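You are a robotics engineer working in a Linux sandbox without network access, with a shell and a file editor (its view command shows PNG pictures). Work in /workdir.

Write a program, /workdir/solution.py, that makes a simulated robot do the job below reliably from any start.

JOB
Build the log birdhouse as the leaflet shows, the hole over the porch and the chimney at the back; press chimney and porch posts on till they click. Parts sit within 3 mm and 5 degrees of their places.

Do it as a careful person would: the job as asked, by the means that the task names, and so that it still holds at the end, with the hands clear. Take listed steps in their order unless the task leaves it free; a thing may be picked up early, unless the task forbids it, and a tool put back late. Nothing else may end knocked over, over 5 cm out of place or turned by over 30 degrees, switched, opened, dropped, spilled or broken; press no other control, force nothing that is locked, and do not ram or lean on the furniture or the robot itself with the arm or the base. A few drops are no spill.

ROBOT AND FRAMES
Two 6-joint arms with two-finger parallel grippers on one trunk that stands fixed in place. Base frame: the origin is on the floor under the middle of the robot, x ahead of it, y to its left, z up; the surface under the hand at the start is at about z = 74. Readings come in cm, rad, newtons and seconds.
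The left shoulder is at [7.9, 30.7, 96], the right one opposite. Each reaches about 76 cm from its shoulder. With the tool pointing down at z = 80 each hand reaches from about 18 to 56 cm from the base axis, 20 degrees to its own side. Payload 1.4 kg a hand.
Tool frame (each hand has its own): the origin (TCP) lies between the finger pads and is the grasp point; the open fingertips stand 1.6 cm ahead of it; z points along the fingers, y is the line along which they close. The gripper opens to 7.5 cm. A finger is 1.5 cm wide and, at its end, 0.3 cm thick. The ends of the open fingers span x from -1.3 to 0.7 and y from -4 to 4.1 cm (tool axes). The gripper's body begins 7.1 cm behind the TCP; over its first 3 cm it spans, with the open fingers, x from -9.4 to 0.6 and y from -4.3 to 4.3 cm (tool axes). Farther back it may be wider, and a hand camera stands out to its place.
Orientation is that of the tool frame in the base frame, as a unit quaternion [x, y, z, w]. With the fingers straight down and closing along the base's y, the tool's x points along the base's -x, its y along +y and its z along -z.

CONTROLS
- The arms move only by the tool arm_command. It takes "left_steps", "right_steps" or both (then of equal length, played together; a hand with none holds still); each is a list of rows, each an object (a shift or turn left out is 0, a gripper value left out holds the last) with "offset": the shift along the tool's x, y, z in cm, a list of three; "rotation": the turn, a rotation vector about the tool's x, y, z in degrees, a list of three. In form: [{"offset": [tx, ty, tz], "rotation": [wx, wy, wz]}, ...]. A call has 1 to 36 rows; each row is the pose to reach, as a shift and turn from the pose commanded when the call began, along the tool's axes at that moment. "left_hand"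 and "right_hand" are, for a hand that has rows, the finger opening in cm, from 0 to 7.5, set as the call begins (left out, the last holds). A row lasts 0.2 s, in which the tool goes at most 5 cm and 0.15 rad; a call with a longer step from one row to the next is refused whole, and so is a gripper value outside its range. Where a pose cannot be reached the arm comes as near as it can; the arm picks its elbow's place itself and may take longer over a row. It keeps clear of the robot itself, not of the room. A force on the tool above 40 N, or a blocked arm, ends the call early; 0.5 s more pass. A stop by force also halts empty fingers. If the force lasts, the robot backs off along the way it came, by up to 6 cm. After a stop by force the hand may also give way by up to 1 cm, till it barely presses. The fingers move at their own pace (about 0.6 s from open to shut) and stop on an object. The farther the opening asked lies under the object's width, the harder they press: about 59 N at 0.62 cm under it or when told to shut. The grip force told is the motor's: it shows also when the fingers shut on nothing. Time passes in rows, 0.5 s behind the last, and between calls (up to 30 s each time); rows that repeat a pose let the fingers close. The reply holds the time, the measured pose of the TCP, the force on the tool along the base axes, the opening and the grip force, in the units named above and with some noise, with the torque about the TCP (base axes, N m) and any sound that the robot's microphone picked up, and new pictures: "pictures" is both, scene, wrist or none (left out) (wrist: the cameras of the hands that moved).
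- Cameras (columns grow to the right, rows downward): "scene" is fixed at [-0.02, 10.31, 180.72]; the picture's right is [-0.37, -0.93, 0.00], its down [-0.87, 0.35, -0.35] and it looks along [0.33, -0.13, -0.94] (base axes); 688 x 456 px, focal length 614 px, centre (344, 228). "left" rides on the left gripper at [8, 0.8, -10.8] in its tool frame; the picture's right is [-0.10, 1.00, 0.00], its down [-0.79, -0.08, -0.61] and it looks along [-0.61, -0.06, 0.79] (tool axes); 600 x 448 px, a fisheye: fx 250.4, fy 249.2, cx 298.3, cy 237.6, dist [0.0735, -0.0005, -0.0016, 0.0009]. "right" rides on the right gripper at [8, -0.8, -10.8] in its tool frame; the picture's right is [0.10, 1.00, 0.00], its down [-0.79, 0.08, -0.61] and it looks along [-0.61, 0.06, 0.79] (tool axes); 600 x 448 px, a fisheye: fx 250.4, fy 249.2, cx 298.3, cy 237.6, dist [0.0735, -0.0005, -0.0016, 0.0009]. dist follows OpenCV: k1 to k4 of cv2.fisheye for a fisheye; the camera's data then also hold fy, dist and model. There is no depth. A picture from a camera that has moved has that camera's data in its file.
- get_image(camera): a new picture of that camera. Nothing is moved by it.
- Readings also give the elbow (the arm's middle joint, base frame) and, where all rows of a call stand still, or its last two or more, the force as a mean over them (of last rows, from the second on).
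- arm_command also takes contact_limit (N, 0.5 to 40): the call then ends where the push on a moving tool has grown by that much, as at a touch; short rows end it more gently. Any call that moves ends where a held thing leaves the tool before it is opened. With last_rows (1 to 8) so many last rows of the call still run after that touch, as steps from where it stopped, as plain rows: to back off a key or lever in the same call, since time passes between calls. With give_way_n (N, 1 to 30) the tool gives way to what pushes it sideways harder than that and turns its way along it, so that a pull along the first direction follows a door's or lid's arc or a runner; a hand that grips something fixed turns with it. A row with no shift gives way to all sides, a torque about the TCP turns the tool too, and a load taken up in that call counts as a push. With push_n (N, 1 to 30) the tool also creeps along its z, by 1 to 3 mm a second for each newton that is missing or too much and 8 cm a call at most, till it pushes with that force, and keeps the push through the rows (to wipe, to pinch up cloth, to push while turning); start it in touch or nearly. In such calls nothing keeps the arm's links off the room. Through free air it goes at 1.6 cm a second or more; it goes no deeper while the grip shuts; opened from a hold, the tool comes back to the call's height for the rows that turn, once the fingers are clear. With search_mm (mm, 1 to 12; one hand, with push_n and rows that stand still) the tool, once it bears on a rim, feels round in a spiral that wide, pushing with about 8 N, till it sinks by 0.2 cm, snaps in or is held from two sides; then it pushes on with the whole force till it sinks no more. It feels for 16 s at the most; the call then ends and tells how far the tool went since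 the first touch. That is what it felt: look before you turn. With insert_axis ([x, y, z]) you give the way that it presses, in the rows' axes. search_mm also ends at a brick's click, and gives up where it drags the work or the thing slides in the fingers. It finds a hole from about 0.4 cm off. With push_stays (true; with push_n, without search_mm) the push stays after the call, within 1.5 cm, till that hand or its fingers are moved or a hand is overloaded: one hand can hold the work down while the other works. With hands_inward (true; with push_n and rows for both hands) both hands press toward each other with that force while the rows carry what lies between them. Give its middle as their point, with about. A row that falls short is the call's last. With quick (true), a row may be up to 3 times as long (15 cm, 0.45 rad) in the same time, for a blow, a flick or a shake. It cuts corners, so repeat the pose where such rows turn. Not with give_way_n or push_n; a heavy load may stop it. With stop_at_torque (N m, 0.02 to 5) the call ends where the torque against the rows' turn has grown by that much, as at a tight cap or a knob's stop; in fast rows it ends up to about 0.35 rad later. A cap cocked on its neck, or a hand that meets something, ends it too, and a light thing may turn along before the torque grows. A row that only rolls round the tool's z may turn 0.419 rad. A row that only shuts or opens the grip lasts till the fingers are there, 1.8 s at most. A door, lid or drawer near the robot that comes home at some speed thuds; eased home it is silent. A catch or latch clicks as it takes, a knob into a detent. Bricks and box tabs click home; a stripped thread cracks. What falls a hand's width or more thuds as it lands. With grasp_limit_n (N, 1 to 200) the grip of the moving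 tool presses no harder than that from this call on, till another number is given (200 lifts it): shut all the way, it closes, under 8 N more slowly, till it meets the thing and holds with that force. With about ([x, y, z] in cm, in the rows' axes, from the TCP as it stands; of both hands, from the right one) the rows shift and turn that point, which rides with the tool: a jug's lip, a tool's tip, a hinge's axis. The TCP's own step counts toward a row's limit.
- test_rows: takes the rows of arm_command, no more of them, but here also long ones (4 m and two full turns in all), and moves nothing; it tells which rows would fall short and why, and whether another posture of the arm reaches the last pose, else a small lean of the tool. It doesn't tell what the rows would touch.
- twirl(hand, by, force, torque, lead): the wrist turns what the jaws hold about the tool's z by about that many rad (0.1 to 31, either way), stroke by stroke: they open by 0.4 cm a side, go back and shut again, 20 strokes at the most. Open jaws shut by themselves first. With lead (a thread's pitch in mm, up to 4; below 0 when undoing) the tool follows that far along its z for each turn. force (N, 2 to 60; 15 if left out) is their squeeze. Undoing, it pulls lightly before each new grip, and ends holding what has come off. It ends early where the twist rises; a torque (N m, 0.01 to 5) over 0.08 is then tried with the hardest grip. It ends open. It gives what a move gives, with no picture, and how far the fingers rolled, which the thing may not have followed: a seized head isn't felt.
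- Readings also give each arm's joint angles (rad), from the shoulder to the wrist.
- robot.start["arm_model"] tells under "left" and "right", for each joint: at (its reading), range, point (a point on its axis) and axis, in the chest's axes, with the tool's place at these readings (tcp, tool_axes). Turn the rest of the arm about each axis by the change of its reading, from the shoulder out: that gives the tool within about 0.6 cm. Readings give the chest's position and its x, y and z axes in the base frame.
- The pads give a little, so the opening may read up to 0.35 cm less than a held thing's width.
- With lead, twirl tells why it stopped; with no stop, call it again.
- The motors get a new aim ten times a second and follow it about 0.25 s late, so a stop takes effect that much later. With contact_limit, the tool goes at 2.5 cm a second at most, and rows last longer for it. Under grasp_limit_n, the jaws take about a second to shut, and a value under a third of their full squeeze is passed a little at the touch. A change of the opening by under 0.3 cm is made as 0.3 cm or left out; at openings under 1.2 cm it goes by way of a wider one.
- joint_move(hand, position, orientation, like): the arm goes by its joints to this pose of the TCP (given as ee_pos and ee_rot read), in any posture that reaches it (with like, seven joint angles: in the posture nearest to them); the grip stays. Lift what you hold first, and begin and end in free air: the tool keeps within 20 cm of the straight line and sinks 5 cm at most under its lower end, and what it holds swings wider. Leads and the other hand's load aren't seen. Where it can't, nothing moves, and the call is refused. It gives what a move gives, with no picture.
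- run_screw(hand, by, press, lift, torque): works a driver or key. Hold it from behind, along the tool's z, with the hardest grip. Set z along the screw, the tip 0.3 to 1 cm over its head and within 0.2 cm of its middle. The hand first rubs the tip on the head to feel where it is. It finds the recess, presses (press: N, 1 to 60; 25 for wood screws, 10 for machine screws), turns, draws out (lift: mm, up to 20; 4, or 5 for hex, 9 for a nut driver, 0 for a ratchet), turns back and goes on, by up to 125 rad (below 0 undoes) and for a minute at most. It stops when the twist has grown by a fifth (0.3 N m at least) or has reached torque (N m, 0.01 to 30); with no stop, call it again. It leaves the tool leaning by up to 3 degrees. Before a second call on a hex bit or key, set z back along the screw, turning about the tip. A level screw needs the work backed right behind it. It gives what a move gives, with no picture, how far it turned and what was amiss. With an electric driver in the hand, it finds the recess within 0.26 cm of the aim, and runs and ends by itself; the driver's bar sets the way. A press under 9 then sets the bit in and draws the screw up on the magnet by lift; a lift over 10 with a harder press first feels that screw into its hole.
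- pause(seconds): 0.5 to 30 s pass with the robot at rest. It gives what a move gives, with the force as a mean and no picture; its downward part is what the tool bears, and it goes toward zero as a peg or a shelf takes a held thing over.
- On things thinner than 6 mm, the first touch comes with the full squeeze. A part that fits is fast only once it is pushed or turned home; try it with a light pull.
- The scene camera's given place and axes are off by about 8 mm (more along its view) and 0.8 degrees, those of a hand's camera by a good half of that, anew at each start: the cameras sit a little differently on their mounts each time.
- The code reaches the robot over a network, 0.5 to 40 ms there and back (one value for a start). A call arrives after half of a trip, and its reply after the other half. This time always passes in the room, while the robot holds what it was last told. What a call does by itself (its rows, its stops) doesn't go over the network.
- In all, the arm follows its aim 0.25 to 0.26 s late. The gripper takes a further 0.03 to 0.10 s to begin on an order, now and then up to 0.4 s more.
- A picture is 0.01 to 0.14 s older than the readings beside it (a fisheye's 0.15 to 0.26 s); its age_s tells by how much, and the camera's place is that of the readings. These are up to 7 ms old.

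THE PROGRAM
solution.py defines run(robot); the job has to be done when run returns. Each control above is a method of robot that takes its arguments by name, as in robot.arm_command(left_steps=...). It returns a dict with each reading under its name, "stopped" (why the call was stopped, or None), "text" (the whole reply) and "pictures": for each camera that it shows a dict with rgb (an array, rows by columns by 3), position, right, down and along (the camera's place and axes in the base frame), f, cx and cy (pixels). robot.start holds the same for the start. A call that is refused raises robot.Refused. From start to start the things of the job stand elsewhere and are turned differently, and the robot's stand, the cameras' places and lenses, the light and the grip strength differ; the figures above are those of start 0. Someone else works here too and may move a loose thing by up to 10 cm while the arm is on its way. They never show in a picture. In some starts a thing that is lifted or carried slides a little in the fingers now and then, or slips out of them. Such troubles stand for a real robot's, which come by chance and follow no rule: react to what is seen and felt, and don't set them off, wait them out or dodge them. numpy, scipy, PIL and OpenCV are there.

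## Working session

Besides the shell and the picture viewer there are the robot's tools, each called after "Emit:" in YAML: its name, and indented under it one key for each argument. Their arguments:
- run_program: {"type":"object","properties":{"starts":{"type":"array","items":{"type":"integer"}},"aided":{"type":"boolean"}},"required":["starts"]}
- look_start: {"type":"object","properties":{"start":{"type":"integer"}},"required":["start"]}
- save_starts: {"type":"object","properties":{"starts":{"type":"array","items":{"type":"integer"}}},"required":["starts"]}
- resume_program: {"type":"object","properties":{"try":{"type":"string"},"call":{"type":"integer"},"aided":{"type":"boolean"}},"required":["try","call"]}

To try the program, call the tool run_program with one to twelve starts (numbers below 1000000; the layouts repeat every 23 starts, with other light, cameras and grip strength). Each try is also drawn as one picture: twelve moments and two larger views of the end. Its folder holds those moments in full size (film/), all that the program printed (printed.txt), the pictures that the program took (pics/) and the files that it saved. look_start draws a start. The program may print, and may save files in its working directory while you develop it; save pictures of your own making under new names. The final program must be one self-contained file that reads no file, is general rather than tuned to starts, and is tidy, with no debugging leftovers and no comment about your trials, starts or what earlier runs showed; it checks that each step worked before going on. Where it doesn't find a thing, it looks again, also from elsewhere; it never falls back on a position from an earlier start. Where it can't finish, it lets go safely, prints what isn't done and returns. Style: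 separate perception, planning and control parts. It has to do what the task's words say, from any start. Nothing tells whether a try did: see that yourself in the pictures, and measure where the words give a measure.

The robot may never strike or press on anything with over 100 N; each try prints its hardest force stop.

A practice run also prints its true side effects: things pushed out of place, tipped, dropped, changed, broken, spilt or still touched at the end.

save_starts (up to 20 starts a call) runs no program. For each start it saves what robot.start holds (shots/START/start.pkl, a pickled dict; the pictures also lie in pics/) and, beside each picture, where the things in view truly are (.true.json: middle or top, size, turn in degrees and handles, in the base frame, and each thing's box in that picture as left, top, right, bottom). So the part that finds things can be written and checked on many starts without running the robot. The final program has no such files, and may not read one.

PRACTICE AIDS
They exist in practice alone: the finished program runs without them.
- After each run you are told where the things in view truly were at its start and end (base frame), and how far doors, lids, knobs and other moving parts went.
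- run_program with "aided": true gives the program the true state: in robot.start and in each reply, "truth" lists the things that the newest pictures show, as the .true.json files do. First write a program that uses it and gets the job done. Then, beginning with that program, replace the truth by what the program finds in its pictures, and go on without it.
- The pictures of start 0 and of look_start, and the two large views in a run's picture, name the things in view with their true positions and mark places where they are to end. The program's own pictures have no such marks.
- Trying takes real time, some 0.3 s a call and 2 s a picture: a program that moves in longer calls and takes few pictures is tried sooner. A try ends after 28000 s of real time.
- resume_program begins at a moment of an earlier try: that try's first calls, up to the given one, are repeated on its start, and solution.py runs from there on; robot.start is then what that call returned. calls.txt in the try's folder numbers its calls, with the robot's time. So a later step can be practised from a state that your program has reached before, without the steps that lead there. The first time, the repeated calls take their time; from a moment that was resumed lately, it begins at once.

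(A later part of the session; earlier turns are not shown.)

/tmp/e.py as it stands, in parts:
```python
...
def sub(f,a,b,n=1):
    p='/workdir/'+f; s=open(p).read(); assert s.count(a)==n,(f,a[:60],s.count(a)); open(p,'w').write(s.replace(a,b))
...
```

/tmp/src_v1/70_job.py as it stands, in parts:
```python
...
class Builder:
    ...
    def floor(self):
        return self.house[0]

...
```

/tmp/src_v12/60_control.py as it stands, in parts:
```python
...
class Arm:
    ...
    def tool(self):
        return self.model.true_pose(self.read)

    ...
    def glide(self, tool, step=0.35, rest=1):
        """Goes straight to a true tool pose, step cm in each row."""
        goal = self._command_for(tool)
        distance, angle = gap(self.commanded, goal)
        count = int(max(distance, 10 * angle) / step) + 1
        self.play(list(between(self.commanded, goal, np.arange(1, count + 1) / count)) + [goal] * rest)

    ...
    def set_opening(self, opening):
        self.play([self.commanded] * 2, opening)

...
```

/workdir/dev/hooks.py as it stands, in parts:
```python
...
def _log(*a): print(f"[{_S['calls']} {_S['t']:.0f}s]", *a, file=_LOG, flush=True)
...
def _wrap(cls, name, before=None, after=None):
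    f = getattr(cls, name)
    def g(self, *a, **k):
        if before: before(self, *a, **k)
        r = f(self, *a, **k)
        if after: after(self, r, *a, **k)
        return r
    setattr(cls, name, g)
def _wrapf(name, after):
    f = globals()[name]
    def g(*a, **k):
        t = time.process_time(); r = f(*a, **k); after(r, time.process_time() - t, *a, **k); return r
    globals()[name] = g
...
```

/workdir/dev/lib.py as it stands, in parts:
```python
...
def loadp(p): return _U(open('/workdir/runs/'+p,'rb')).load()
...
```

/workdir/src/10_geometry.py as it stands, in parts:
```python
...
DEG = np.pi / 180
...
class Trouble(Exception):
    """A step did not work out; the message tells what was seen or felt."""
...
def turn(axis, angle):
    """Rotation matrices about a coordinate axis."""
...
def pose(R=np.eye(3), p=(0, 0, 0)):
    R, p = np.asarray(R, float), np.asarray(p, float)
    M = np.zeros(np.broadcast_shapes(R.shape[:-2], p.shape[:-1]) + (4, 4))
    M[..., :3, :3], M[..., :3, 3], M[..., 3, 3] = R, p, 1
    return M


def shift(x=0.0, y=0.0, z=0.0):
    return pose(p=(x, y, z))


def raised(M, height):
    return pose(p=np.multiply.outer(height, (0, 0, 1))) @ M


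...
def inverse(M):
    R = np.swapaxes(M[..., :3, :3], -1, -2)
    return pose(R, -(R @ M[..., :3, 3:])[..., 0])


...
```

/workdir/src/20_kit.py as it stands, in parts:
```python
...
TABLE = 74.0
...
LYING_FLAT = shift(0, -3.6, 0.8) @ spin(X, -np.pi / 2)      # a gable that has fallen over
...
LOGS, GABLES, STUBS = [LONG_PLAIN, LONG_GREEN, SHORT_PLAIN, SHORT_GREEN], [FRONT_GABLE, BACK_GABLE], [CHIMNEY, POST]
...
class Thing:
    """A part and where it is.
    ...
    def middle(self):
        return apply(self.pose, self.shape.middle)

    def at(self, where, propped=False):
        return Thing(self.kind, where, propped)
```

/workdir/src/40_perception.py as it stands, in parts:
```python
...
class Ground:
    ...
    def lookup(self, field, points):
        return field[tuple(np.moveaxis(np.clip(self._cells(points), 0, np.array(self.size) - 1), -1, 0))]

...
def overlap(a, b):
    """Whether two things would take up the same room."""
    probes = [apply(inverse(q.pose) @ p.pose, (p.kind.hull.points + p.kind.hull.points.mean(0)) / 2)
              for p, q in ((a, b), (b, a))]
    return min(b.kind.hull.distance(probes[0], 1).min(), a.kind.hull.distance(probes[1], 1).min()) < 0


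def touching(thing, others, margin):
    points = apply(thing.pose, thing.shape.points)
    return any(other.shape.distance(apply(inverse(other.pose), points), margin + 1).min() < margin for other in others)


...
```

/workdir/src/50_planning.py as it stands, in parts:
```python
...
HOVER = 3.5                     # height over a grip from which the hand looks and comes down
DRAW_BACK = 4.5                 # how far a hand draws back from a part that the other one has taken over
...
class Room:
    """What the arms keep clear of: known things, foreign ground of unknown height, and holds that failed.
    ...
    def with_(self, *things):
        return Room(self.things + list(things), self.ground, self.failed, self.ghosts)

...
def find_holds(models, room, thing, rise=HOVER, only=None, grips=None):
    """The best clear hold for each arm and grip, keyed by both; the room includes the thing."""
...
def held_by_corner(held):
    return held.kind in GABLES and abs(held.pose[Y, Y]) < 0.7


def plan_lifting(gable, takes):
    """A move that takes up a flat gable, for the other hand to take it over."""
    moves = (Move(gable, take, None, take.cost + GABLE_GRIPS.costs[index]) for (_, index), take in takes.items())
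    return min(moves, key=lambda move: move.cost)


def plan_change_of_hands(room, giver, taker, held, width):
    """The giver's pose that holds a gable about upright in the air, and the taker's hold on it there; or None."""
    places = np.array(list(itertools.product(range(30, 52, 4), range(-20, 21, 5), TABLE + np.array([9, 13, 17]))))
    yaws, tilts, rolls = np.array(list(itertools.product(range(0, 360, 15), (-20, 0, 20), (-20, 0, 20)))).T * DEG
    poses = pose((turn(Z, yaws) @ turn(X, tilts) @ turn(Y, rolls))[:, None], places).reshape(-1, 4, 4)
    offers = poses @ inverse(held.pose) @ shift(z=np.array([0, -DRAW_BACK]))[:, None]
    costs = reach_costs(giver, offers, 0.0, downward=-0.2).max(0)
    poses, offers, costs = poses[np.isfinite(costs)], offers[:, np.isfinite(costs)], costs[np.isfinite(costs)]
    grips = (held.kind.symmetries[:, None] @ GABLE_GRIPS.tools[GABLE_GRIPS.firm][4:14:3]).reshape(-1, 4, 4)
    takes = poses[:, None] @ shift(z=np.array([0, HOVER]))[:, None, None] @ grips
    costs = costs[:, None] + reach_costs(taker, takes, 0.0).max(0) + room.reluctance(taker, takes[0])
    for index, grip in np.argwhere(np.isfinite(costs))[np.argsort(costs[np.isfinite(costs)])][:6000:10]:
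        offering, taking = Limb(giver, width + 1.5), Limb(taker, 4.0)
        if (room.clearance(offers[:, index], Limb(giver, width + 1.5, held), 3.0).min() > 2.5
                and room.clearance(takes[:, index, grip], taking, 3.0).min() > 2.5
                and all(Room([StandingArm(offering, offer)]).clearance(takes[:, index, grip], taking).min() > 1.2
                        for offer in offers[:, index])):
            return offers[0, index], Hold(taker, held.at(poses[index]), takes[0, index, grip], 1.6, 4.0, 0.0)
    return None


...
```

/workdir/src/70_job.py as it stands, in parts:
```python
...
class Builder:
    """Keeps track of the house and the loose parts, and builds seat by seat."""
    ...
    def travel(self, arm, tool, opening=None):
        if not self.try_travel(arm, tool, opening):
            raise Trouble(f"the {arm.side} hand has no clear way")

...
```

```bash
cd /tmp && cat > p.py <<'EOF'
from e import *
sub(L,"offers = poses @ inverse(held.pose) @ shift(z=np.array([0, -DRAW_BACK]))[:, None]","offers = poses @ inverse(held.pose) @ raised(pose(), np.array([0, -DRAW_BACK]))[:, None]")
sub(L,"takes = poses[:, None] @ shift(z=np.array([0, HOVER]))[:, None, None] @ grips","takes = poses[:, None] @ raised(pose(), np.array([0, HOVER]))[:, None, None] @ grips")
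EOF
python3 p.py; cd /workdir; sed -n 1,120p src/10_geometry.py; sed -n 1,200p src/30_robot.py; ls runs/050_start102/pics | grep -c png; cat runs/050_start102/printed.txt
```

```text
"""Builds the log birdhouse with two arms and their wrist cameras.

Lengths are in cm, angles in rad, poses are 4x4 matrices in the base frame.
The parts, in order: geometry, the kit's and the robot's models, perception,
planning, control, and the job itself.
"""
import contextlib
import functools
import itertools
from collections import Counter

import cv2
import numpy as np
from scipy.sparse.csgraph import dijkstra
from scipy.spatial import ConvexHull
from scipy.spatial.distance import cdist
from scipy.spatial.transform import Rotation

DEG = np.pi / 180
X, Y, Z = 0, 1, 2


class Trouble(Exception):
    """A step did not work out; the message tells what was seen or felt."""


class Changed(Trouble):
    """Things are otherwise than planned for, but known."""


class Lost(Trouble):
    """A part is no longer where it was."""

    def __init__(self, message, place):
        super().__init__(message)
        self.place = place


class NotYet(Trouble):
    """The floor can't be moved as things lie now; building may go on meanwhile."""


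class HouseMoved(Trouble):
    """The house has to be found again."""


# =============================================================================
# Geometry
# =============================================================================

def turn(axis, angle):
    """Rotation matrices about a coordinate axis."""
    angle = np.asarray(angle, float)
    i, j = (axis + 1) % 3, (axis + 2) % 3
    R = np.zeros(angle.shape + (3, 3))
    R[..., axis, axis] = 1
    R[..., i, i] = R[..., j, j] = np.cos(angle)
    R[..., j, i] = np.sin(angle)
    R[..., i, j] = -np.sin(angle)
    return R


def pose(R=np.eye(3), p=(0, 0, 0)):
    R, p = np.asarray(R, float), np.asarray(p, float)
    M = np.zeros(np.broadcast_shapes(R.shape[:-2], p.shape[:-1]) + (4, 4))
    M[..., :3, :3], M[..., :3, 3], M[..., 3, 3] = R, p, 1
    return M


def shift(x=0.0, y=0.0, z=0.0):
    return pose(p=(x, y, z))


def raised(M, height):
    return pose(p=np.multiply.outer(height, (0, 0, 1))) @ M


def spin(axis, angle):
    return pose(turn(axis, angle))


def inverse(M):
    R = np.swapaxes(M[..., :3, :3], -1, -2)
    return pose(R, -(R @ M[..., :3, 3:])[..., 0])


def apply(M, points):
    """Points moved by a pose, or by each pose of a stack."""
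    points = np.asarray(points, float)
    moved = points @ np.swapaxes(M[..., :3, :3], -1, -2)
    return moved + (M[..., :3, 3] if points.ndim == 1 else M[..., None, :3, 3])


def from_twist(d):
    return pose(Rotation.from_rotvec(d[..., 3:]).as_matrix(), d[..., :3])


def to_twist(M):
    return np.concatenate([M[..., :3, 3], Rotation.from_matrix(M[..., :3, :3]).as_rotvec()], -1)


def adjoint(M):
    """Carries a small twist from the frame M into M's parent frame."""
    R = M[:3, :3]
    return np.block([[R, np.cross(M[:3, 3], R.T).T], [np.zeros((3, 3)), R]])


def gap(A, B):
    """Distance and angle between two poses."""
    d = to_twist(inverse(A) @ B)
    return norm(d[..., :3]), norm(d[..., 3:])


def heading(M):
    """How far a nearly level pose is turned about the vertical."""
    return np.arctan2(M[..., Y, X] - M[..., X, Y], M[..., X, X] + M[..., Y, Y])


def between(A, B, shares):
    """Poses on the straight way from A to B."""
# =============================================================================
# The robot: kinematics, its errors, and the hand's outline
# =============================================================================

SIDES = ("left", "right")
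POINTING_DOWN = np.diag([-1.0, 1.0, -1.0])
WIDEST = 7.5


def aim(place, yaw=0.0, pitch=0.0, lean=0.0):
    """Tool pose, angles in degrees. The camera looks toward yaw; pitch lowers it."""
    return pose(turn(Z, yaw * DEG) @ turn(X, lean * DEG) @ turn(Y, -pitch * DEG) @ POINTING_DOWN, place)


def read_pose(reply, side):
    return pose(Rotation.from_quat(reply[side + "_ee_rot"]).as_matrix(), reply[side + "_ee_pos"])


class ArmModel:
    """Closed-form kinematics of one arm, and how its true pose differs from the readings.

    Joints: swing, shoulder, elbow, wrist lean, side lean, roll. The errors are
    joint offsets, the camera's mount, the base's place and tilt, and the
    joints' sag per N m; calibration fills them in.
    """

    OFFSETS, MOUNT, BASE, TILT, SAG = slice(0, 6), slice(6, 12), slice(12, 15), slice(15, 17), slice(17, 21)
    EXPECTED = np.r_[np.zeros(15), 0.0, -0.7, 0.0, 0.04, 0.58, 0.65] * DEG
    SPREAD = np.r_[[2 * DEG] * 6, 0.25, 0.25, 0.5, [0.4 * DEG] * 3, [0.5] * 3, [0.8 * DEG] * 2,
                   np.array([0.1, 0.1, 0.5, 0.5]) * DEG]
    MASSES = np.array([1.0, 1.0, 0.6, 0.7])
    SOFTNESS = np.array([0.15] * 3 + [3.1] * 3) * DEG       # how far each motor gives way, per N m

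    def __init__(self, start, side):
        data, joints = start["arm_model"][side], [0, 1, 3, 4, 5, 6]
        chest = np.array(start["chest position"], float)
        points, axes = np.array(data["point"])[joints] + chest, np.array(data["axis"])[joints]
        tool = pose(Rotation.from_matrix(np.array(data["tool_axes"]).T).as_matrix(), data["tcp"] + chest)
        wrist = points[4] + axes[4] * ((points[5] - points[4]) @ axes[4])
        self.side, self.outward = side, 1 if side == "left" else -1
        self.base = np.r_[points[0, :2], points[1, 2]]
        self.links = np.r_[norm(points[1, :2] - points[0, :2]), norm(np.diff([*points[1:4], wrist], axis=0))]
        self.wrist = apply(inverse(tool), wrist)
        angles = self.solve(tool)[0]
        sense = np.sign((self.chain(angles)[2] * axes).sum(1))
        travel = np.array(data["range"])[joints] - np.array(data["at"])[joints, None]
        self.lowest, self.highest = np.sort(angles[:, None] + sense[:, None] * travel, axis=1).T
        self.errors = self.EXPECTED.copy()
        self.given_mount = inverse(read_pose(start, side)) @ camera_pose(start["pictures"][side])

    def solve(self, tools):
        """Joint angles of tool poses, and how many cm the arm could still stretch."""
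        offset, upper, fore, last = self.links
        R = tools[..., :3, :3]
        wrist = tools[..., :3, 3] + R @ self.wrist - self.base
        swing = np.arctan2(wrist[..., 1], wrist[..., 0])
        local = turn(Z, -swing) @ R @ POINTING_DOWN
        side = np.arcsin(np.clip(-local[..., 1, 2], -1, 1))
        lean = np.arctan2(-local[..., 0, 2], local[..., 2, 2])
        roll = np.arctan2(local[..., 1, 0], local[..., 1, 1])
        out, up = norm(wrist[..., :2]) - offset - last * np.sin(lean), wrist[..., 2] + last * np.cos(lean)
        span = np.hypot(out, up)
        bend = np.arccos(np.clip((span ** 2 - upper ** 2 - fore ** 2) / (2 * upper * fore), -1, 1))
        rise = np.arctan2(up, out) + np.arctan2(fore * np.sin(bend), upper + fore * np.cos(bend))
        return np.stack([swing, rise, bend, lean - rise + bend, side, roll], -1), upper + fore - span

    def chain(self, angles):
        """Tool poses, and a point on and the direction of each joint's axis."""
        swing, rise, bend, tip, side, roll = np.moveaxis(np.asarray(angles, float), -1, 0)
        plane, lean = turn(Z, swing), tip + rise - bend
        points = [self.base + 0 * plane[..., X]]
        for length, slope in zip(self.links, (0 * rise, rise, rise - bend, lean - np.pi / 2)):
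            step = np.cos(slope)[..., None] * plane[..., X] + np.sin(slope)[..., None] * plane[..., Z]
            points.append(points[-1] + length * step)
        leaned = plane @ turn(Y, -lean)
        R = leaned @ turn(X, side) @ turn(Z, roll) @ POINTING_DOWN
        axes = [plane[..., Z], -plane[..., Y], plane[..., Y], -plane[..., Y], leaned[..., X], -R[..., Z]]
        return pose(R, points[-1] - R @ self.wrist), np.stack(points + points[-1:], -2), np.stack(axes, -2)

    def link_balls(self, tools):
        """Centres and radii of balls that fill the forearm and the wrist, whose motor stands out to one side."""
        _, points, axes = self.chain(self.solve(tools)[0])
        elbow, knuckle, wrist, out = *np.moveaxis(points, -2, 0)[2:5], axes[..., 4, :]
        centres = [wrist + 4 * out, wrist + 6.3 * out, (wrist + knuckle) / 2 + 3 * out]
        centres += [knuckle + share * (elbow - knuckle) for share in np.linspace(0, 1, 6)]
        return np.stack(centres, -2), np.array([4.4, 4.6, 4.1] + [5.0] * 6)

    def _deflection(self, angles, errors):
        tools, points, axes = self.chain(angles)
        centres = np.stack([points[..., 1:3, :].mean(-2), points[..., 2:4, :].mean(-2), points[..., 4, :],
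                            apply(tools, np.array([self.wrist[0], 0, -10.0]))], -2)
        levers = centres[..., None, :, :] - points[..., 1:5, None, :]
        torques = (np.cross(levers, (0, 0, -0.0981)) * axes[..., 1:5, None, :]).sum(-1)
        deflection = np.zeros_like(angles) + errors[self.OFFSETS]
        deflection[..., 1:5] += (torques * np.triu(np.tile(self.MASSES, (4, 1)))).sum(-1) * errors[self.SAG]
        return deflection

    def _stand(self, errors):
        tilt = from_twist(np.r_[errors[self.BASE], errors[self.TILT], 0])
        return pose(p=self.base) @ tilt @ pose(p=-self.base)

    def true_pose(self, read, errors=None):
        errors = self.errors if errors is None else errors
        angles = self.solve(read)[0]
        return self._stand(errors) @ self.chain(angles + self._deflection(angles, errors))[0]

    def angles_for(self, tools):
        """Joint angles to command for true tool poses, and the room left to their limits in rad."""
        true, stretch = self.solve(inverse(self._stand(self.errors)) @ tools)
        angles = true - self._deflection(true - self.errors[self.OFFSETS], self.errors)
        room = np.minimum(angles - self.lowest, self.highest - angles).min(-1)
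        return angles, np.minimum(room, (stretch - 0.3) / 8)

    def pressing(self, angles, point, direction, forces):
        """Joint angles to command so that the soft arm keeps its posture and presses on a point."""
        _, points, axes = self.chain(angles)
        torques = (np.cross(point - points, direction) * axes).sum(1) / 100
        return angles + np.outer(forces, torques * (self.SOFTNESS + np.r_[0, self.errors[self.SAG], 0]))

    def mount_error(self, errors=None):
        return from_twist((self.errors if errors is None else errors)[self.MOUNT])

    def mount(self):
        return self.given_mount @ self.mount_error()


def camera_pose(picture):
    axes = np.array([picture["right"], picture["down"], picture["along"]]).T
    return pose(Rotation.from_matrix(axes).as_matrix(), picture["position"])


# Finger outlines as (x, distance outward from the pad, z) in the tool frame.
FINGER_BACK = np.array([(0.57, 0.24, 1.6), (0.585, 0.755, -1.31), (0.61, 2.27, -5.0), (0.62, 2.35, -7.1)])
FINGER_SLANT = np.array([(-0.37, 0.0, 1.6), (-2.32, 0.035, -0.6), (-6.38, 0.35, -5.0), (-8.3, 0.5, -7.1)])
FINGER_END = np.array([(0.57, 0.0, 1.41), (0.57, 0.24, 1.41)])
PALM = block(-9.4, 0.7, -4.4, 4.4, -10.1, -6.3)


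def finger_section(z):
    """Near x, far x and thickness of a finger at a depth z."""
    def along(outline, column):
        return np.interp(-z, -outline[:, Z], outline[:, column])
    return along(FINGER_BACK, X), along(FINGER_SLANT, X), along(FINGER_BACK, Y)


def on_fingers(points, opening):
    """Points of one finger, put on both."""
    points = np.array(points, float) + (0, opening / 2, 0)
    return points, points * (1, -1, 1)


def hand_pieces(opening):
    """Convex pieces of the hand as its own camera sees it."""
    pieces = [PALM, turned([(3.4, -18), (3.4, -10)], (-4.4, 0))]
    for depths in zip(FINGER_BACK[:-1, Z], FINGER_BACK[1:, Z]):
        sections = [(z, *finger_section(z)) for z in depths]
        corners = [(x, out, z) for z, near, far, thick in sections for x in (near, far) for out in (0, thick)]
        pieces += on_fingers(corners, opening)
    return pieces


def finger_edges(opening):
    """Sample points and directions of the finger edges that stand out against the room."""
    lines = [(*FINGER_BACK[0:2], 8), (*FINGER_BACK[1:3], 12), (*FINGER_SLANT[0:2], 6), (*FINGER_END, 2),
             (FINGER_SLANT[1], FINGER_SLANT[1:3].mean(0), 7)]
    points = np.vstack([a + np.outer((np.arange(n) + 0.7) / (n + 0.4), b - a) for a, b, n in lines])
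    tangents = np.vstack([np.tile((b - a) / (2 * n), (n, 1)) for a, b, n in lines])
    return np.vstack(on_fingers(points, opening)), np.vstack(on_fingers(tangents, 0))


def finger_balls():
    """Balls (x, distance outward from the pad, z, radius) that fill one finger."""
    balls, z = [], 1.48
    while z > -6.5:
        near, far, thick = finger_section(z)
        radius, step = thick / 2, max(0.4, 0.6 * thick)
        count = int((near - far) / step) + 1
        balls += [(x, radius, z, radius) for x in np.linspace(near - radius, far + radius, count)]
        z -= step
    return np.array(balls)


FINGER_BALLS = finger_balls()
PALM_BALLS = np.array(
    [(x, y, -7.6, 1.0) for x in np.linspace(-8.5, -0.3, 8) for y in np.linspace(-3.5, 3.5, 7)]
    + [(-9.1, y, -6.6, 0.5) for y in np.linspace(-4.1, 4.1, 9)]
    + [(x, y, -6.9, 0.5) for x in (-7.6, -2.5, 0.3) for y in (-4.1, 4.1)]
    + [(x, y, -9.6, 1.8) for x in np.linspace(-7.8, -1.0, 4) for y in (-2.7, 0, 2.7)]
    + [(-4.4, 0, z, radius) for z, radius in ((-12.5, 4.0), (-15, 4.2), (-17.5, 4.5))])


def hand_balls(opening, camera):
    """Balls (x, y, z, radius) that fill the hand; camera is its pose in the tool frame."""
    fingers = [np.c_[centres, FINGER_BALLS[:, 3]] for centres in on_fingers(FINGER_BALLS[:, :3], opening)]
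    bracket = [(x, camera[Y, 3], -11.5, 1.1) for x in (1.5, 3, 4.5, 6)]
    housing = [(*apply(camera, (0, 0, depth)), 1.9) for depth in (-0.8, -2.2)]
    return np.vstack(fingers + [PALM_BALLS, bracket, housing])


366
Setback: the left arm stopped: stopped in row 10 (left hand): the held thing left the tool; the commanded pose is now the measured one.
Setback: the left arm stopped: stopped in row 7 (left hand): the held thing left the tool; the commanded pose is now the measured one.
Setback: a gable with a hole is not found.
Setback: a gable with a hole is not found.
Setback: a gable with a hole is not found.
Setback: a gable with a hole is not found.
Setback: a gable with a hole is not found.
Setback: a gable with a hole is not found.
Setback: a gable with a hole is not found.
Setback: a gable with a hole is not found.
Setback: a gable with a hole is not found.
The work gets no further.
Not in place: 1 x gable with a hole.
Not in place: 1 x roof.
Not in place: 1 x chimney.
Not in place: 2 x porch post.
```

```bash
cd /workdir; ls runs/040_start70/ck05*.pkl runs/040_start73/ck0[45]*.pkl | tr '\n' ' '; cat > /tmp/t.py <<'EOF'
from lib import *
b,n=loadp('040_start70/ck0512.pkl')
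for a in b.arms.values(): print(a.side,a.parked,a.tool[:3,3])
print([(t.kind.name,t.middle.round()) for t in b.loose], b.floor.pose[:3,3])
g=[t for t in b.loose if t.kind in GABLES][0]
room0=Room([t for t in b.house+b.loose if t is not g], b.ground)
rng=np.random.default_rng(0)
ok=0
for i in range(14):
    while True:
        P=pose(turn(Z,rng.uniform(0,6.28)),(rng.uniform(25,62),rng.uniform(-40,40),TABLE))
        t=Thing(g.kind,P@LYING_FLAT)
        if not any(overlap(t,o) or touching(t,[o],0.1) for o in room0.things) and b.ground.lookup(b.ground.inside,t.middle)>0: break
    room=room0.with_(t)
    t0=time.time()
    takes=find_holds(b.models,room,t)
    if not takes: print(i,P[:2,3],'no takes'); continue
    mv=plan_lifting(t,takes); h=mv.take
    held=t.at(inverse(h.grip)); other=[m for m in b.models if m is not h.model][0]
    t1=time.time()
    plan=plan_change_of_hands(room0,h.model,other,held,h.width)
    print(i,P[:2,3],len(takes),h.model.side,'w',h.width,h.opening,'pitch',round(np.degrees(np.arcsin(-h.tool[2,0]))),f'c{mv.cost:.1f}',held_by_corner(held),f'{t1-t0:.1f}s {time.time()-t1:.1f}s', plan and (plan[0][:3,3],plan[0][:3,2],plan[1].thing.pose[:3,3],plan[1].thing.pose[2,2].round(2),plan[1].tool[:3,2]))
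EOF
./py /tmp/t.py
```

```text
runs/040_start70/ck0512.pkl runs/040_start70/ck0573.pkl runs/040_start70/ck0597.pkl runs/040_start73/ck0407.pkl runs/040_start73/ck0434.pkl runs/040_start73/ck0463.pkl runs/040_start73/ck0486.pkl runs/040_start73/ck0512.pkl runs/040_start73/ck0542.pkl runs/040_start73/ck0560.pkl runs/040_start73/ck0584.pkl left False [48.37 -2.08 88.8 ]
right True [ 27.01 -36.9  100.08]
[('roof', array([ 57., -26.,  80.])), ('gable with a hole', array([41., 31., 78.])), ('plain gable', array([53., 36., 78.])), ('porch post', array([34., 42., 75.])), ('porch post', array([71., 36., 75.])), ('chimney', array([57., 41., 75.]))] [48.17 -3.92 74.  ]
0 [ 34.98 -36.72] 9 right w 3.3 5.0 pitch 0 c2.8 True 0.0s 0.4s (array([37.99, 17.36, 86.17]), array([ 0.47,  0.81, -0.34]), array([42., 15., 83.]), np.float64(0.88), array([ 0.21, -0.48, -0.85]))
1 [ 55.19 -39.78] 4 right w 4.5 6.2 pitch 41 c2.6 True 0.0s 0.2s (array([42.27, 19.05, 94.17]), array([ 0.45,  0.85, -0.26]), array([46., 20., 91.]), np.float64(0.88), array([ 0.49, -0.19, -0.85]))
2 [ 40.64 -37.73] 16 right w 3.3 5.0 pitch 0 c3.0 True 0.0s 0.3s (array([50.05, -7.3 , 94.17]), array([ 0.47,  0.81, -0.34]), array([46., -5., 91.]), np.float64(0.88), array([ 0.55, -0.57, -0.6 ]))
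3 [50.37 12.04] 3 left w 4.5 6.2 pitch 12 c4.0 True 0.0s 0.4s (array([29.58,  1.45, 93.17]), array([ 0.89, -0.2 , -0.4 ]), array([30.,  5., 91.]), np.float64(0.94), array([-0.24,  0.71, -0.66]))
4 [ 39.39 -29.19] 11 right w 3.3 5.0 pitch 0 c2.8 True 0.0s 0.3s (array([37.99, 17.36, 86.17]), array([ 0.47,  0.81, -0.34]), array([42., 15., 83.]), np.float64(0.88), array([ 0.21, -0.48, -0.85]))
5 [33.4   9.85] 5 right w 3.3 5.0 pitch 0 c3.1 True 0.0s 0.3s (array([37.99, 17.36, 86.17]), array([ 0.47,  0.81, -0.34]), array([42., 15., 83.]), np.float64(0.88), array([ 0.21, -0.48, -0.85]))
6 [55.81 22.97] 8 left w 4.5 6.2 pitch 41 c2.9 True 0.0s 0.2s (array([ 41.78, -17.27,  92.76]), array([-0.14, -0.99, -0.05]), array([ 38., -20.,  91.]), np.float64(0.94), array([ 0.49,  0.56, -0.66]))
7 [ 33.53 -35.84] 8 right w 4.5 6.2 pitch 12 c3.9 True 0.0s 0.4s (array([44.58, -0.74, 94.2 ]), array([ 0.44,  0.83, -0.33]), array([42.,  0., 91.]), np.float64(0.88), array([ 0.48, -0.42, -0.77]))
8 [ 32.34 -32.74] 14 right w 4.5 6.2 pitch 0 c2.6 True 0.0s 0.3s (array([31.41, 21.54, 90.17]), array([ 0.47,  0.81, -0.34]), array([34., 20., 87.]), np.float64(0.88), array([ 0.21, -0.48, -0.85]))
9 [36.05 13.76] 6 left w 3.3 5.0 pitch 0 c2.8 True 0.0s 0.3s (array([50.05,  7.3 , 94.17]), array([ 0.47, -0.81, -0.34]), array([46.,  5., 91.]), np.float64(0.88), array([ 0.55,  0.57, -0.6 ]))
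10 [ 59.86 -10.79] no takes
11 [42.02 20.62] 11 left w 4.5 6.2 pitch 0 c2.7 True 0.0s 0.3s (array([ 27.9 , -12.15,  94.17]), array([ 0.66, -0.66, -0.34]), array([ 30., -10.,  91.]), np.float64(0.88), array([ 0.08,  0.52, -0.85]))
12 [44.58 22.86] 9 left w 4.5 6.2 pitch 0 c2.7 True 0.0s 0.3s (array([52.62, -3.53, 94.17]), array([ 0.47, -0.81, -0.34]), array([50., -5., 91.]), np.float64(0.88), array([ 0.55,  0.57, -0.6 ]))
13 [52.18 16.89] 5 left w 4.5 6.2 pitch 41 c2.7 True 0.0s 0.2s (array([ 38.27, -19.05,  90.17]), array([ 0.45, -0.85, -0.26]), array([ 42., -20.,  87.]), np.float64(0.88), array([ 0.49,  0.19, -0.85]))
```

```bash
cd /workdir; cat > dev/flat.py <<'EOF'
DROP, DROP_KINDS = 1.0, GABLES
_tinit = Trouble.__init__
def _once(self, *a):
    global DROP
    if a and 'PRACTICE DROP' in str(a[0]): DROP = 0.0
    _tinit(self, *a)
Trouble.__init__ = _once
_wrap(Builder, 'change_hands', lambda b, g: _log(' change_hands'))
_wrapf('sight_offered', lambda f, t, v, th: _log(f'   offered sup {f.support:.2f}/{f.count}', _tw(th.pose, f.pose), f'{t:.1f}s'))
_adv = Builder.advance
def _advance(self):
    r = _adv(self)
    return r and any(s.kind in GABLES for s in self.todo)
Builder.advance = _advance
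EOF
./build dev 040_start70/ck0512.pkl flat
```

```text
3237 solution.py
```

Emit:
resume_program:
  try: "040_start70"
  call: 512

```text
start 70: the program ran to its end; ended at 890 s after 69 calls; force stops 0; side effects: none; picture: runs/052_start70/film.png
truly, at the start (base frame, cm): birdhouse floor middle [52.0, -2.3, 79.4], turned -96.0 degrees; long plain log middle [35.5, 0.8, 75.0], turned -108.0 degrees; long plain log middle [56.8, 11.8, 75.0], turned 0.0 degrees; short plain log middle [37.8, -16.3, 75.0], turned -10.0 degrees; short plain log middle [38.0, -21.5, 75.0], turned 0.0 degrees; long plain log middle [36.7, 11.1, 75.0], turned 1.0 degrees; long plain log middle [57.5, 15.5, 75.0], turned 0.0 degrees; short green log middle [38.5, -26.7, 75.0], turned -11.0 degrees; short green log middle [52.8, -37.9, 75.0], turned 2.0 degrees; long green log middle [38.2, 16.6, 75.0], turned 12.0 degrees; long green log middle [59.7, 29.3, 75.0], turned -8.0 degrees; short plain log middle [36.3, -32.2, 75.0], turned 7.0 degrees; short plain log middle [37.4, -39.5, 75.0], turned 28.0 degrees; long plain log middle [38.4, 23.7, 75.0], turned -6.0 degrees; long plain log middle [57.1, 22.8, 75.0], turned 1.0 degrees; gable with a hole middle [41.7, 31.2, 77.7], turned -4.0 degrees
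truly, at the end (base frame, cm): birdhouse floor middle [48.6, -3.9, 79.4], turned 158.0 degrees; long plain log middle [46.2, -9.9, 76.6], turned 158.0 degrees; long plain log middle [46.2, -10.0, 82.6], turned -23.0 degrees; short plain log middle [42.6, -4.0, 81.6], turned 67.0 degrees; short plain log middle [42.6, -4.0, 77.6], turned 67.0 degrees; long plain log middle [46.1, -10.0, 78.6], turned -23.0 degrees; long plain log middle [49.2, -2.2, 78.6], turned -23.0 degrees; short green log middle [52.8, -8.2, 79.6], turned 68.0 degrees; short green log middle [42.6, -4.0, 79.6], turned 68.0 degrees; long green log middle [46.0, -10.0, 80.6], turned -23.0 degrees; long green log middle [49.3, -2.2, 80.6], turned -23.0 degrees; short plain log middle [52.8, -8.2, 77.6], turned 68.0 degrees; short plain log middle [52.8, -8.3, 81.6], turned 67.0 degrees; long plain log middle [49.2, -2.2, 82.6], turned -23.0 degrees; long plain log middle [49.3, -2.2, 76.6], turned -23.0 degrees; gable with a hole middle [49.2, -2.2, 87.2], turned -22.0 degrees
Setback: PRACTICE DROP of plain gable at [54.41 31.08 91.34].
The work gets no further.
Not in place: 1 x roof.
Not in place: 1 x chimney.
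Not in place: 2 x porch post.
todo 4 calls 581 cpu 9
```

```bash
cd /workdir; grep -v "glide miss\|cmd" runs/052_start70/log.txt | head -70
```

```text
[512 0s] STEP 14
[512 0s]  pick plain gable left [53.3 35.9] up 1.0 pitch 35 w1.6/3.3 c0.1
[515 801s]    look left [52.84 35.78 84.27]
[515 801s]    part plain gable sup 0.88/136 [ 0.2   0.08  0.15  0.64 -0.02  0.2 ] 0.0s
[520 808s]  insert 14 left [ 45.6 -10. ] up 1.0 pitch 35 w1.6/3.3 c0.4
[525 813s] TROUBLE Trouble PRACTICE DROP of plain gable at [54.41 31.08 91.34]
[527 815s] STEP 14
[527 815s]  look_at [54.88 31.04 75.  ] (22,)
[530 819s]    look left [51.91 25.05 82.4 ]
[533 822s]    look left [53.9  28.28 84.56]
[533 822s]   find  2 views {'plain gable': 1} found 1 doubt [] 3.2s
[533 822s] STEP 14
[533 822s]  pick plain gable left [53.4 34.7] up 1.0 pitch 55 w1.6/3.3 c0.2
[536 830s]    look left [52.47 34.85 83.72]
[536 830s]    part plain gable sup 0.95/130 [-0.12  0.17  0.4   0.3   0.05 -0.21] 0.0s
[541 837s]  insert 14 left [ 45.6 -10. ] up 1.0 pitch 55 w1.6/3.3 c0.1
[544 843s]    look left [44.77 -9.53 93.24]
[544 843s]    held sup 0.88/107 [ 0.01 -0.01 -0.01  0.37  0.55 -0.37] 0.0s
[544 843s]    house sup 0.68/603 [-0.06  0.08  0.01  0.43  0.21 -0.01] 0.3s
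[547 845s]    look left [44.63 -9.61 92.03]
[547 845s]    held sup 0.87/108 [-0.03 -0.01 -0.02  0.09 -0.29 -0.12] 0.1s
[547 845s]    house sup 0.69/541 [-0.12 -0.1   0.01 -0.45  0.38 -0.14] 0.3s
[551 849s]      settle 4 [ 0.03 -0.   -0.01 -0.18  0.05 -0.28]
[553 851s]    look left [44.67 -9.41 90.41]
[553 851s]    held sup 0.81/107 [-0.02 -0.02 -0.01 -0.08 -0.24 -0.  ] 0.1s
[553 851s]    house sup 0.68/595 [ 0.08  0.09  0.05 -0.27  0.47  0.47] 0.3s
[553 851s]    misfit [0.17 0.46]
[557 856s]    look left [44.67 -9.45 93.63]
[557 856s]    house sup 0.69/658 [ 0.14  0.13  0.07  0.53  0.14 -0.23] 0.4s
[557 856s]    SEAT 14 sup 0.92/128 [] [ 0.01 -0.07  0.05  0.64  0.09 -0.  ]
[557 856s]    misfit [0.02 0.03]
[557 856s] STEP 15
[557 856s]  pick gable with a hole left [41.3 31.3] up 1.0 pitch 30 w1.6/3.3 c0.2
[560 861s]    look left [40.8  31.31 84.08]
[560 861s]    part gable with a hole sup 0.91/136 [ 0.34  0.03  0.13  0.45 -0.05  0.26] 0.0s
[565 868s]  insert 15 left [48.9 -2. ] up 1.0 pitch 30 w1.6/3.3 c0.3
[568 872s]    look left [48.53 -1.8  93.53]
[568 872s]    held sup 0.89/90 [-0.18 -0.08  0.08 -0.78  2.25  0.16] 0.0s
[568 872s]    house sup 0.74/960 [-0.06 -0.26  0.18  0.13 -0.21 -0.08] 0.5s
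[571 875s]    look left [48.22 -2.02 92.6 ]
[571 875s]    held sup 0.92/90 [-0.03 -0.05  0.06  0.25  1.46  0.35] 0.0s
[571 875s]    house sup 0.69/965 [-0.04  0.    0.03  0.22 -0.16 -0.21] 0.5s
[573 878s]      settle 2 [ 0.03 -0.01 -0.07  0.17 -0.27  0.04]
[575 880s]    look left [48.32 -2.02 90.7 ]
[575 880s]    held sup 0.91/91 [-0.08 -0.01  0.05 -0.12  0.69  0.1 ] 0.0s
[575 880s]    house sup 0.72/983 [0.   0.07 0.11 0.36 0.1  0.14] 0.5s
[575 880s]    misfit [0.17 0.35]
[579 884s]    look left [48.59 -2.18 94.2 ]
[579 884s]    house sup 0.74/957 [ 0.05  0.02  0.12  0.33 -0.11  0.16] 0.5s
[579 884s]    SEAT 15 sup 0.80/136 [] [-0.12  0.05  0.13  0.48 -0.22  0.72]
[579 884s]    misfit [0.18 0.  ]
[581 890s] END todo 4
```

```bash
cd /workdir; cat > dev/flat.py <<'EOF'
LEAN, MOVE = 40, (-3, -14, 0)
_pick = Builder.pick
def _pick_and_drop(b, thing, hold):
    arm = _pick(b, thing, hold)
    if thing.kind in GABLES and not _S.get('dropped'):
        _S['dropped'] = True
        axis = thing.pose[:3, X]
        tool = pose(p=MOVE) @ raised(arm.tool, 1.0)
        tool[:3, :3] = Rotation.from_rotvec(axis * LEAN * DEG).as_matrix() @ tool[:3, :3]
        b.travel(arm, tool)
        arm.set_opening(5.0); arm.glide(raised(tool, 5)); arm.set_opening(0)
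        raise Trouble(f'PRACTICE DROP of {arm.held.kind.name} at {arm.tool[:3, 3]}')
    return arm
Builder.pick = _pick_and_drop
_wrap(Builder, 'change_hands', lambda b, g: _log(' change_hands'))
_wrapf('sight_offered', lambda f, t, v, th: _log(f'   offered sup {f.support:.2f}/{f.count}', _tw(th.pose, f.pose), f'{t:.1f}s'))
_adv = Builder.advance
def _advance(self):
    r = _adv(self)
    return r and any(s.kind in GABLES for s in self.todo)
Builder.advance = _advance
_step = Builder.step
def _limited(b):
    _S['steps'] = _S.get('steps', 0) + 1
    if _S['steps'] > 9: raise KeyboardInterrupt
    _step(b)
Builder.step = _limited
_run2 = run
def run(robot):
    try: _run2(robot)
    except KeyboardInterrupt: print('enough')
EOF
./build dev 040_start70/ck0512.pkl flat
```

```text
3254 solution.py
```

Emit:
resume_program:
  try: "040_start70"
  call: 512

```text
start 70: the program ran to its end; ended at 1029 s after 186 calls; force stops 0; side effects: none; picture: runs/053_start70/film.png
truly, at the start (base frame, cm): birdhouse floor middle [52.0, -2.3, 79.4], turned -96.0 degrees; long plain log middle [35.5, 0.8, 75.0], turned -108.0 degrees; long plain log middle [56.8, 11.8, 75.0], turned 0.0 degrees; short plain log middle [37.8, -16.3, 75.0], turned -10.0 degrees; short plain log middle [38.0, -21.5, 75.0], turned 0.0 degrees; long plain log middle [36.7, 11.1, 75.0], turned 1.0 degrees; long plain log middle [57.5, 15.5, 75.0], turned 0.0 degrees; short green log middle [38.5, -26.7, 75.0], turned -11.0 degrees; short green log middle [52.8, -37.9, 75.0], turned 2.0 degrees; long green log middle [38.2, 16.6, 75.0], turned 12.0 degrees; long green log middle [59.7, 29.3, 75.0], turned -8.0 degrees; short plain log middle [36.3, -32.2, 75.0],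 turned 7.0 degrees; short plain log middle [37.4, -39.5, 75.0], turned 28.0 degrees; long plain log middle [38.4, 23.7, 75.0], turned -6.0 degrees; long plain log middle [57.1, 22.8, 75.0], turned 1.0 degrees; gable with a hole middle [41.7, 31.2, 77.7], turned -4.0 degrees
truly, at the end (base frame, cm): birdhouse floor middle [48.6, -3.9, 79.4], turned 158.0 degrees; long plain log middle [46.2, -9.9, 76.6], turned 158.0 degrees; long plain log middle [46.2, -10.0, 82.6], turned -23.0 degrees; short plain log middle [42.6, -4.0, 81.6], turned 67.0 degrees; short plain log middle [42.6, -4.0, 77.6], turned 67.0 degrees; long plain log middle [46.1, -10.0, 78.6], turned -23.0 degrees; long plain log middle [49.2, -2.2, 78.6], turned -23.0 degrees; short green log middle [52.8, -8.2, 79.6], turned 68.0 degrees; short green log middle [42.6, -4.0, 79.6], turned 68.0 degrees; long green log middle [46.0, -10.0, 80.6], turned -23.0 degrees; long green log middle [49.3, -2.2, 80.6], turned -23.0 degrees; short plain log middle [52.8, -8.2, 77.6], turned 68.0 degrees; short plain log middle [52.8, -8.3, 81.6], turned 67.0 degrees; long plain log middle [49.2, -2.2, 82.6], turned -23.0 degrees; long plain log middle [49.3, -2.2, 76.6], turned -23.0 degrees; gable with a hole middle [49.2, -2.2, 87.2], turned -22.0 degrees
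Setback: PRACTICE DROP of plain gable at [49.92 21.92 89.93].
Setback: a plain gable is not where it was.
The work gets no further.
Not in place: 1 x roof.
Not in place: 1 x chimney.
Not in place: 2 x porch post.
todo 4 calls 698 cpu 13
```

```bash
cd /workdir; cat runs/053_start70/log.txt | grep -v "look \(left\|right\)" | head -90
```

```text
[512 0s] STEP 14
[512 0s]  pick plain gable left [53.3 35.9] up 1.0 pitch 35 w1.6/3.3 c0.1
[514 801s]    cmd left 21 {'left_hand': 3.3} w 3.29 F [-0.8, -0.1, 0.3]  
[515 801s]    part plain gable sup 0.92/136 [0.24 0.04 0.16 0.6  0.07 0.06] 0.0s
[516 803s]      glide miss [ 0.09 -0.12  0.16 -0.22  0.03  0.06] F [-1.8, -0.1, 0.2]
[517 804s]      glide miss [-0.06 -0.05 -0.07  0.03 -0.1   0.02] F [-0.9, -0.2, 0.6]
[518 805s]      glide miss [-0.04  0.04  0.05  0.13 -0.11  0.05] F [-0.1, 0.4, 0.8]
[519 806s]    cmd left 2 {'left_hand': 0.0} w 1.51 F [0.1, -0.3, 1.7]  
[520 808s]      glide miss [-0.12  0.03 -0.32 -0.11  0.29  0.1 ] F [0.3, 0.7, -2.1]
[523 813s]    cmd left 2 {'left_hand': 5.0} w 5.0 F [0.3, -0.9, 1.1]  
[524 817s]      glide miss [ 0.03 -0.04 -0.07 -0.11  0.1   0.09] F [-0.1, 0.0, -1.7]
[525 818s]    cmd left 2 {'left_hand': 0.0} w 0.0 F [1.4, -1.0, -0.6]  
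[525 818s] TROUBLE Trouble PRACTICE DROP of plain gable at [49.92 21.92 89.93]
[527 820s]      glide miss [0. 0. 0. 0. 0. 0.] F [0.9, -0.5, -1.0]
[527 820s] STEP 14
[527 820s]  look_at [50.55 23.78 75.  ] (22,)
[529 823s]    cmd left 13 {'left_hand': 7.5} w 7.45 F [-1.2, 1.3, 0.2]  
[532 826s]    cmd left 8 {'left_hand': 7.5} w 7.45 F [-1.6, 0.4, 0.1]  
[533 826s]   find  2 views {'plain gable': 1, 'gable with a hole': 1} found 2 doubt [] 2.1s
[533 826s] STEP 14
[533 826s]  pick plain gable left [51.1 29.2] up 0.0 pitch 41 w3.3/5.0 c0.2
[535 833s]    cmd left 22 {'left_hand': 5.0} w 5.05 F [0.9, 0.0, -0.4]  
[536 833s]    part plain gable sup 0.91/146 [ 0.01  0.28  0.33  0.14 -0.1   0.17] 0.0s
[536 833s]    house sup 0.84/197 [-0.13  0.14  0.41  0.27  0.21  0.34] 0.0s
[537 834s]      glide miss [ 0.02 -0.07  0.06 -0.09 -0.13 -0.01] F [-0.7, 0.4, 0.7]
[538 836s]      glide miss [-0.08  0.02  0.04  0.01 -0.13  0.02] F [0.4, -1.0, 1.4]
[539 837s]      glide miss [-0.06 -0.1  -0.03  0.03  0.02 -0.09] F [0.2, -0.5, 0.0]
[540 838s]    cmd left 2 {'left_hand': 0.0} w 0.0 F [-0.3, 0.8, 0.2]  
[541 840s]    cmd left 2 {'left_hand': 5.0} w 5.05 F [-0.1, 0.0, 0.2]  
[542 841s]      glide miss [ 0.08 -0.02 -0.08 -0.06  0.17 -0.23] F [0.7, 0.3, 0.1]
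[542 841s] TROUBLE Lost a plain gable is not where it was
[544 845s]      glide miss [-0.01 -0.05  0.04  0.01  0.06  0.  ] F [-0.2, -0.2, -0.7]
[544 845s] STEP 14
[544 845s]  look_at [51.22 29.26 74.8 ] (22,)
[546 849s]    cmd left 20 {'left_hand': 7.5} w 7.5 F [-0.3, 1.1, 0.0]  
[549 852s]    cmd left 8 {'left_hand': 7.5} w 7.5 F [-1.5, -0.1, 0.9]  
[550 852s]   find  2 views {'plain gable': 1} found 1 doubt [] 1.5s
[550 852s] STEP 14
[552 856s]    cmd left 11 {'left_hand': 7.5} w 7.5 F [-0.1, 0.1, -0.4]  
[555 858s]    cmd left 5 {'left_hand': 7.5} w 7.5 F [-1.6, 0.6, -0.4]  
[558 860s]    cmd left 8 {'left_hand': 7.5} w 7.5 F [1.2, -0.1, -0.5]  
[561 863s]    cmd left 11 {'left_hand': 7.5} w 7.5 F [-0.7, -0.1, -1.0]  
[564 866s]    cmd left 16 {'left_hand': 7.5} w 7.5 F [-2.2, -0.3, -0.2]  
[567 871s]    cmd left 21 {'left_hand': 7.5} w 7.5 F [0.0, -0.4, -0.4]  
[570 875s]    cmd left 15 {'left_hand': 7.5} w 7.5 F [-0.2, -0.9, 0.4]  
[573 877s]    cmd left 9 {'left_hand': 7.5} w 7.5 F [-1.6, -0.6, -0.2]  
[576 880s]    cmd left 9 {'left_hand': 7.5} w 7.5 F [1.1, -0.3, -0.5]  
[579 882s]    cmd left 9 {'left_hand': 7.5} w 7.5 F [-1.6, -0.9, -0.7]  
[582 886s]    cmd left 14 {'left_hand': 7.5} w 7.5 F [1.2, 0.2, 0.8]  
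[587 893s]    cmd right 15 {'right_hand': 7.5} w 7.49 F [-1.5, 0.0, 0.1]  
[590 894s]    cmd right 5 {'right_hand': 7.5} w 7.49 F [-1.3, -0.4, -1.1]  
[593 897s]    cmd right 8 {'right_hand': 7.5} w 7.49 F [1.1, 0.4, 0.5]  
[596 900s]    cmd right 11 {'right_hand': 7.5} w 7.49 F [0.8, 1.0, 0.3]  
[599 903s]    cmd right 16 {'right_hand': 7.5} w 7.49 F [-1.6, -0.4, -0.4]  
[602 908s]    cmd right 21 {'right_hand': 7.5} w 7.49 F [0.3, -0.1, -1.3]  
[605 912s]    cmd right 15 {'right_hand': 7.5} w 7.49 F [0.1, -1.6, -0.2]  
[608 914s]    cmd right 9 {'right_hand': 7.5} w 7.49 F [-2.6, -0.2, -0.8]  
[611 917s]    cmd right 9 {'right_hand': 7.5} w 7.49 F [1.8, -0.4, 0.5]  
[614 919s]    cmd right 9 {'right_hand': 7.5} w 7.49 F [-1.7, 0.9, -0.7]  
[617 922s]    cmd right 14 {'right_hand': 7.5} w 7.49 F [1.0, 0.3, 0.2]  
[618 922s]   find  22 views {} found 0 doubt [] 0.9s
[618 922s] STEP 14
[618 922s]  pick plain gable left [55.  30.3] up 0.0 pitch 41 w4.5/6.2 c0.2
[622 931s]    cmd left 15 {'left_hand': 6.2} w 6.2 F [-1.0, 0.1, -0.2]  
[623 931s]    part plain gable sup 0.82/159 [ 0.55  0.7  -0.07 -0.03  0.29 -0.23] 0.0s
[623 931s]    house sup 0.87/122 [-0.12 -0.    0.34  0.19  0.17  0.11] 0.0s
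[624 933s]      glide miss [-0.02 -0.05  0.11 -0.08  0.12  0.27] F [-0.5, 1.0, 0.6]
[625 934s]      glide miss [ 0.03 -0.01  0.1  -0.17  0.03 -0.15] F [0.1, -0.7, 0.6]
[626 936s]      glide miss [ 0.05 -0.04  0.03  0.24 -0.16 -0.15] F [-0.6, -0.3, 2.3]
[627 937s]    cmd left 2 {'left_hand': 0.0} w 4.6 F [-0.5, -0.3, 1.5]  
[628 938s]      glide miss [-0.28  0.04 -0.35  0.3   0.14 -0.11] F [0.4, 0.3, -1.5]
[628 938s] STEP 14
[629 938s]    held sup 0.41/73 [-0.36 -0.01 -0.27 -0.4   1.6   0.44] 0.4s
[629 938s]  change_hands
[633 950s]    cmd right 15 {'right_hand': 4.0} w 3.99 F [-0.9, -0.2, -0.5]  
[634 950s]    offered sup 0.86/70 [ 1.24  0.77  0.29  2.08 -4.05 -2.6 ] 0.0s
[635 951s]      glide miss [-0.12 -0.07 -0.02 -0.2   0.25 -0.  ] F [1.1, -1.2, 0.3]
[636 953s]      glide miss [-0.2  -0.05 -0.07 -0.02  0.24  0.19] F [2.5, 0.2, 0.8]
[637 954s]      glide miss [ 0.1   0.02  0.01  0.07  0.01 -0.25] F [0.7, 0.5, 1.0]
[638 955s]      glide miss [-0.08  0.03  0.04 -0.05 -0.15 -0.22] F [1.6, 0.3, 0.4]
[639 956s]    cmd right 2 {'right_hand': 0.0} w 1.48 F [-0.9, -4.8, 3.7]  
[640 958s]    cmd left 2 {'left_hand': 6.1} w 6.15 F [-0.7, 0.9, -0.8]  
[641 960s]      glide miss [ 0.04 -0.08 -0.2   0.26  0.13  0.14] F [0.3, -1.0, -0.9]
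[643 967s] STEP 14
[644 967s]    held sup 0.90/62 [ 0.26  0.23 -0.34  0.76  3.37  0.5 ] 0.0s
[644 967s]  insert 14 right [ 45.6 -10. ] up 1.0 pitch 48 w1.6/3.3 c0.3
[647 972s]    held sup 0.90/108 [ 0.13 -0.15  0.24 -0.11  1.7  -0.33] 0.0s
[647 972s]    house sup 0.72/467 [ 0.14  0.   -0.03 -0.25  0.03  0.16] 0.2s
[648 974s]      glide miss [-0.2  -0.05 -0.07  0.05  0.73  0.28] F [0.8, 0.3, 0.4]
[649 974s]      glide miss [-0.03  0.04  0.08  0.05 -0.22 -0.15] F [1.1, 0.5, 0.1]
```

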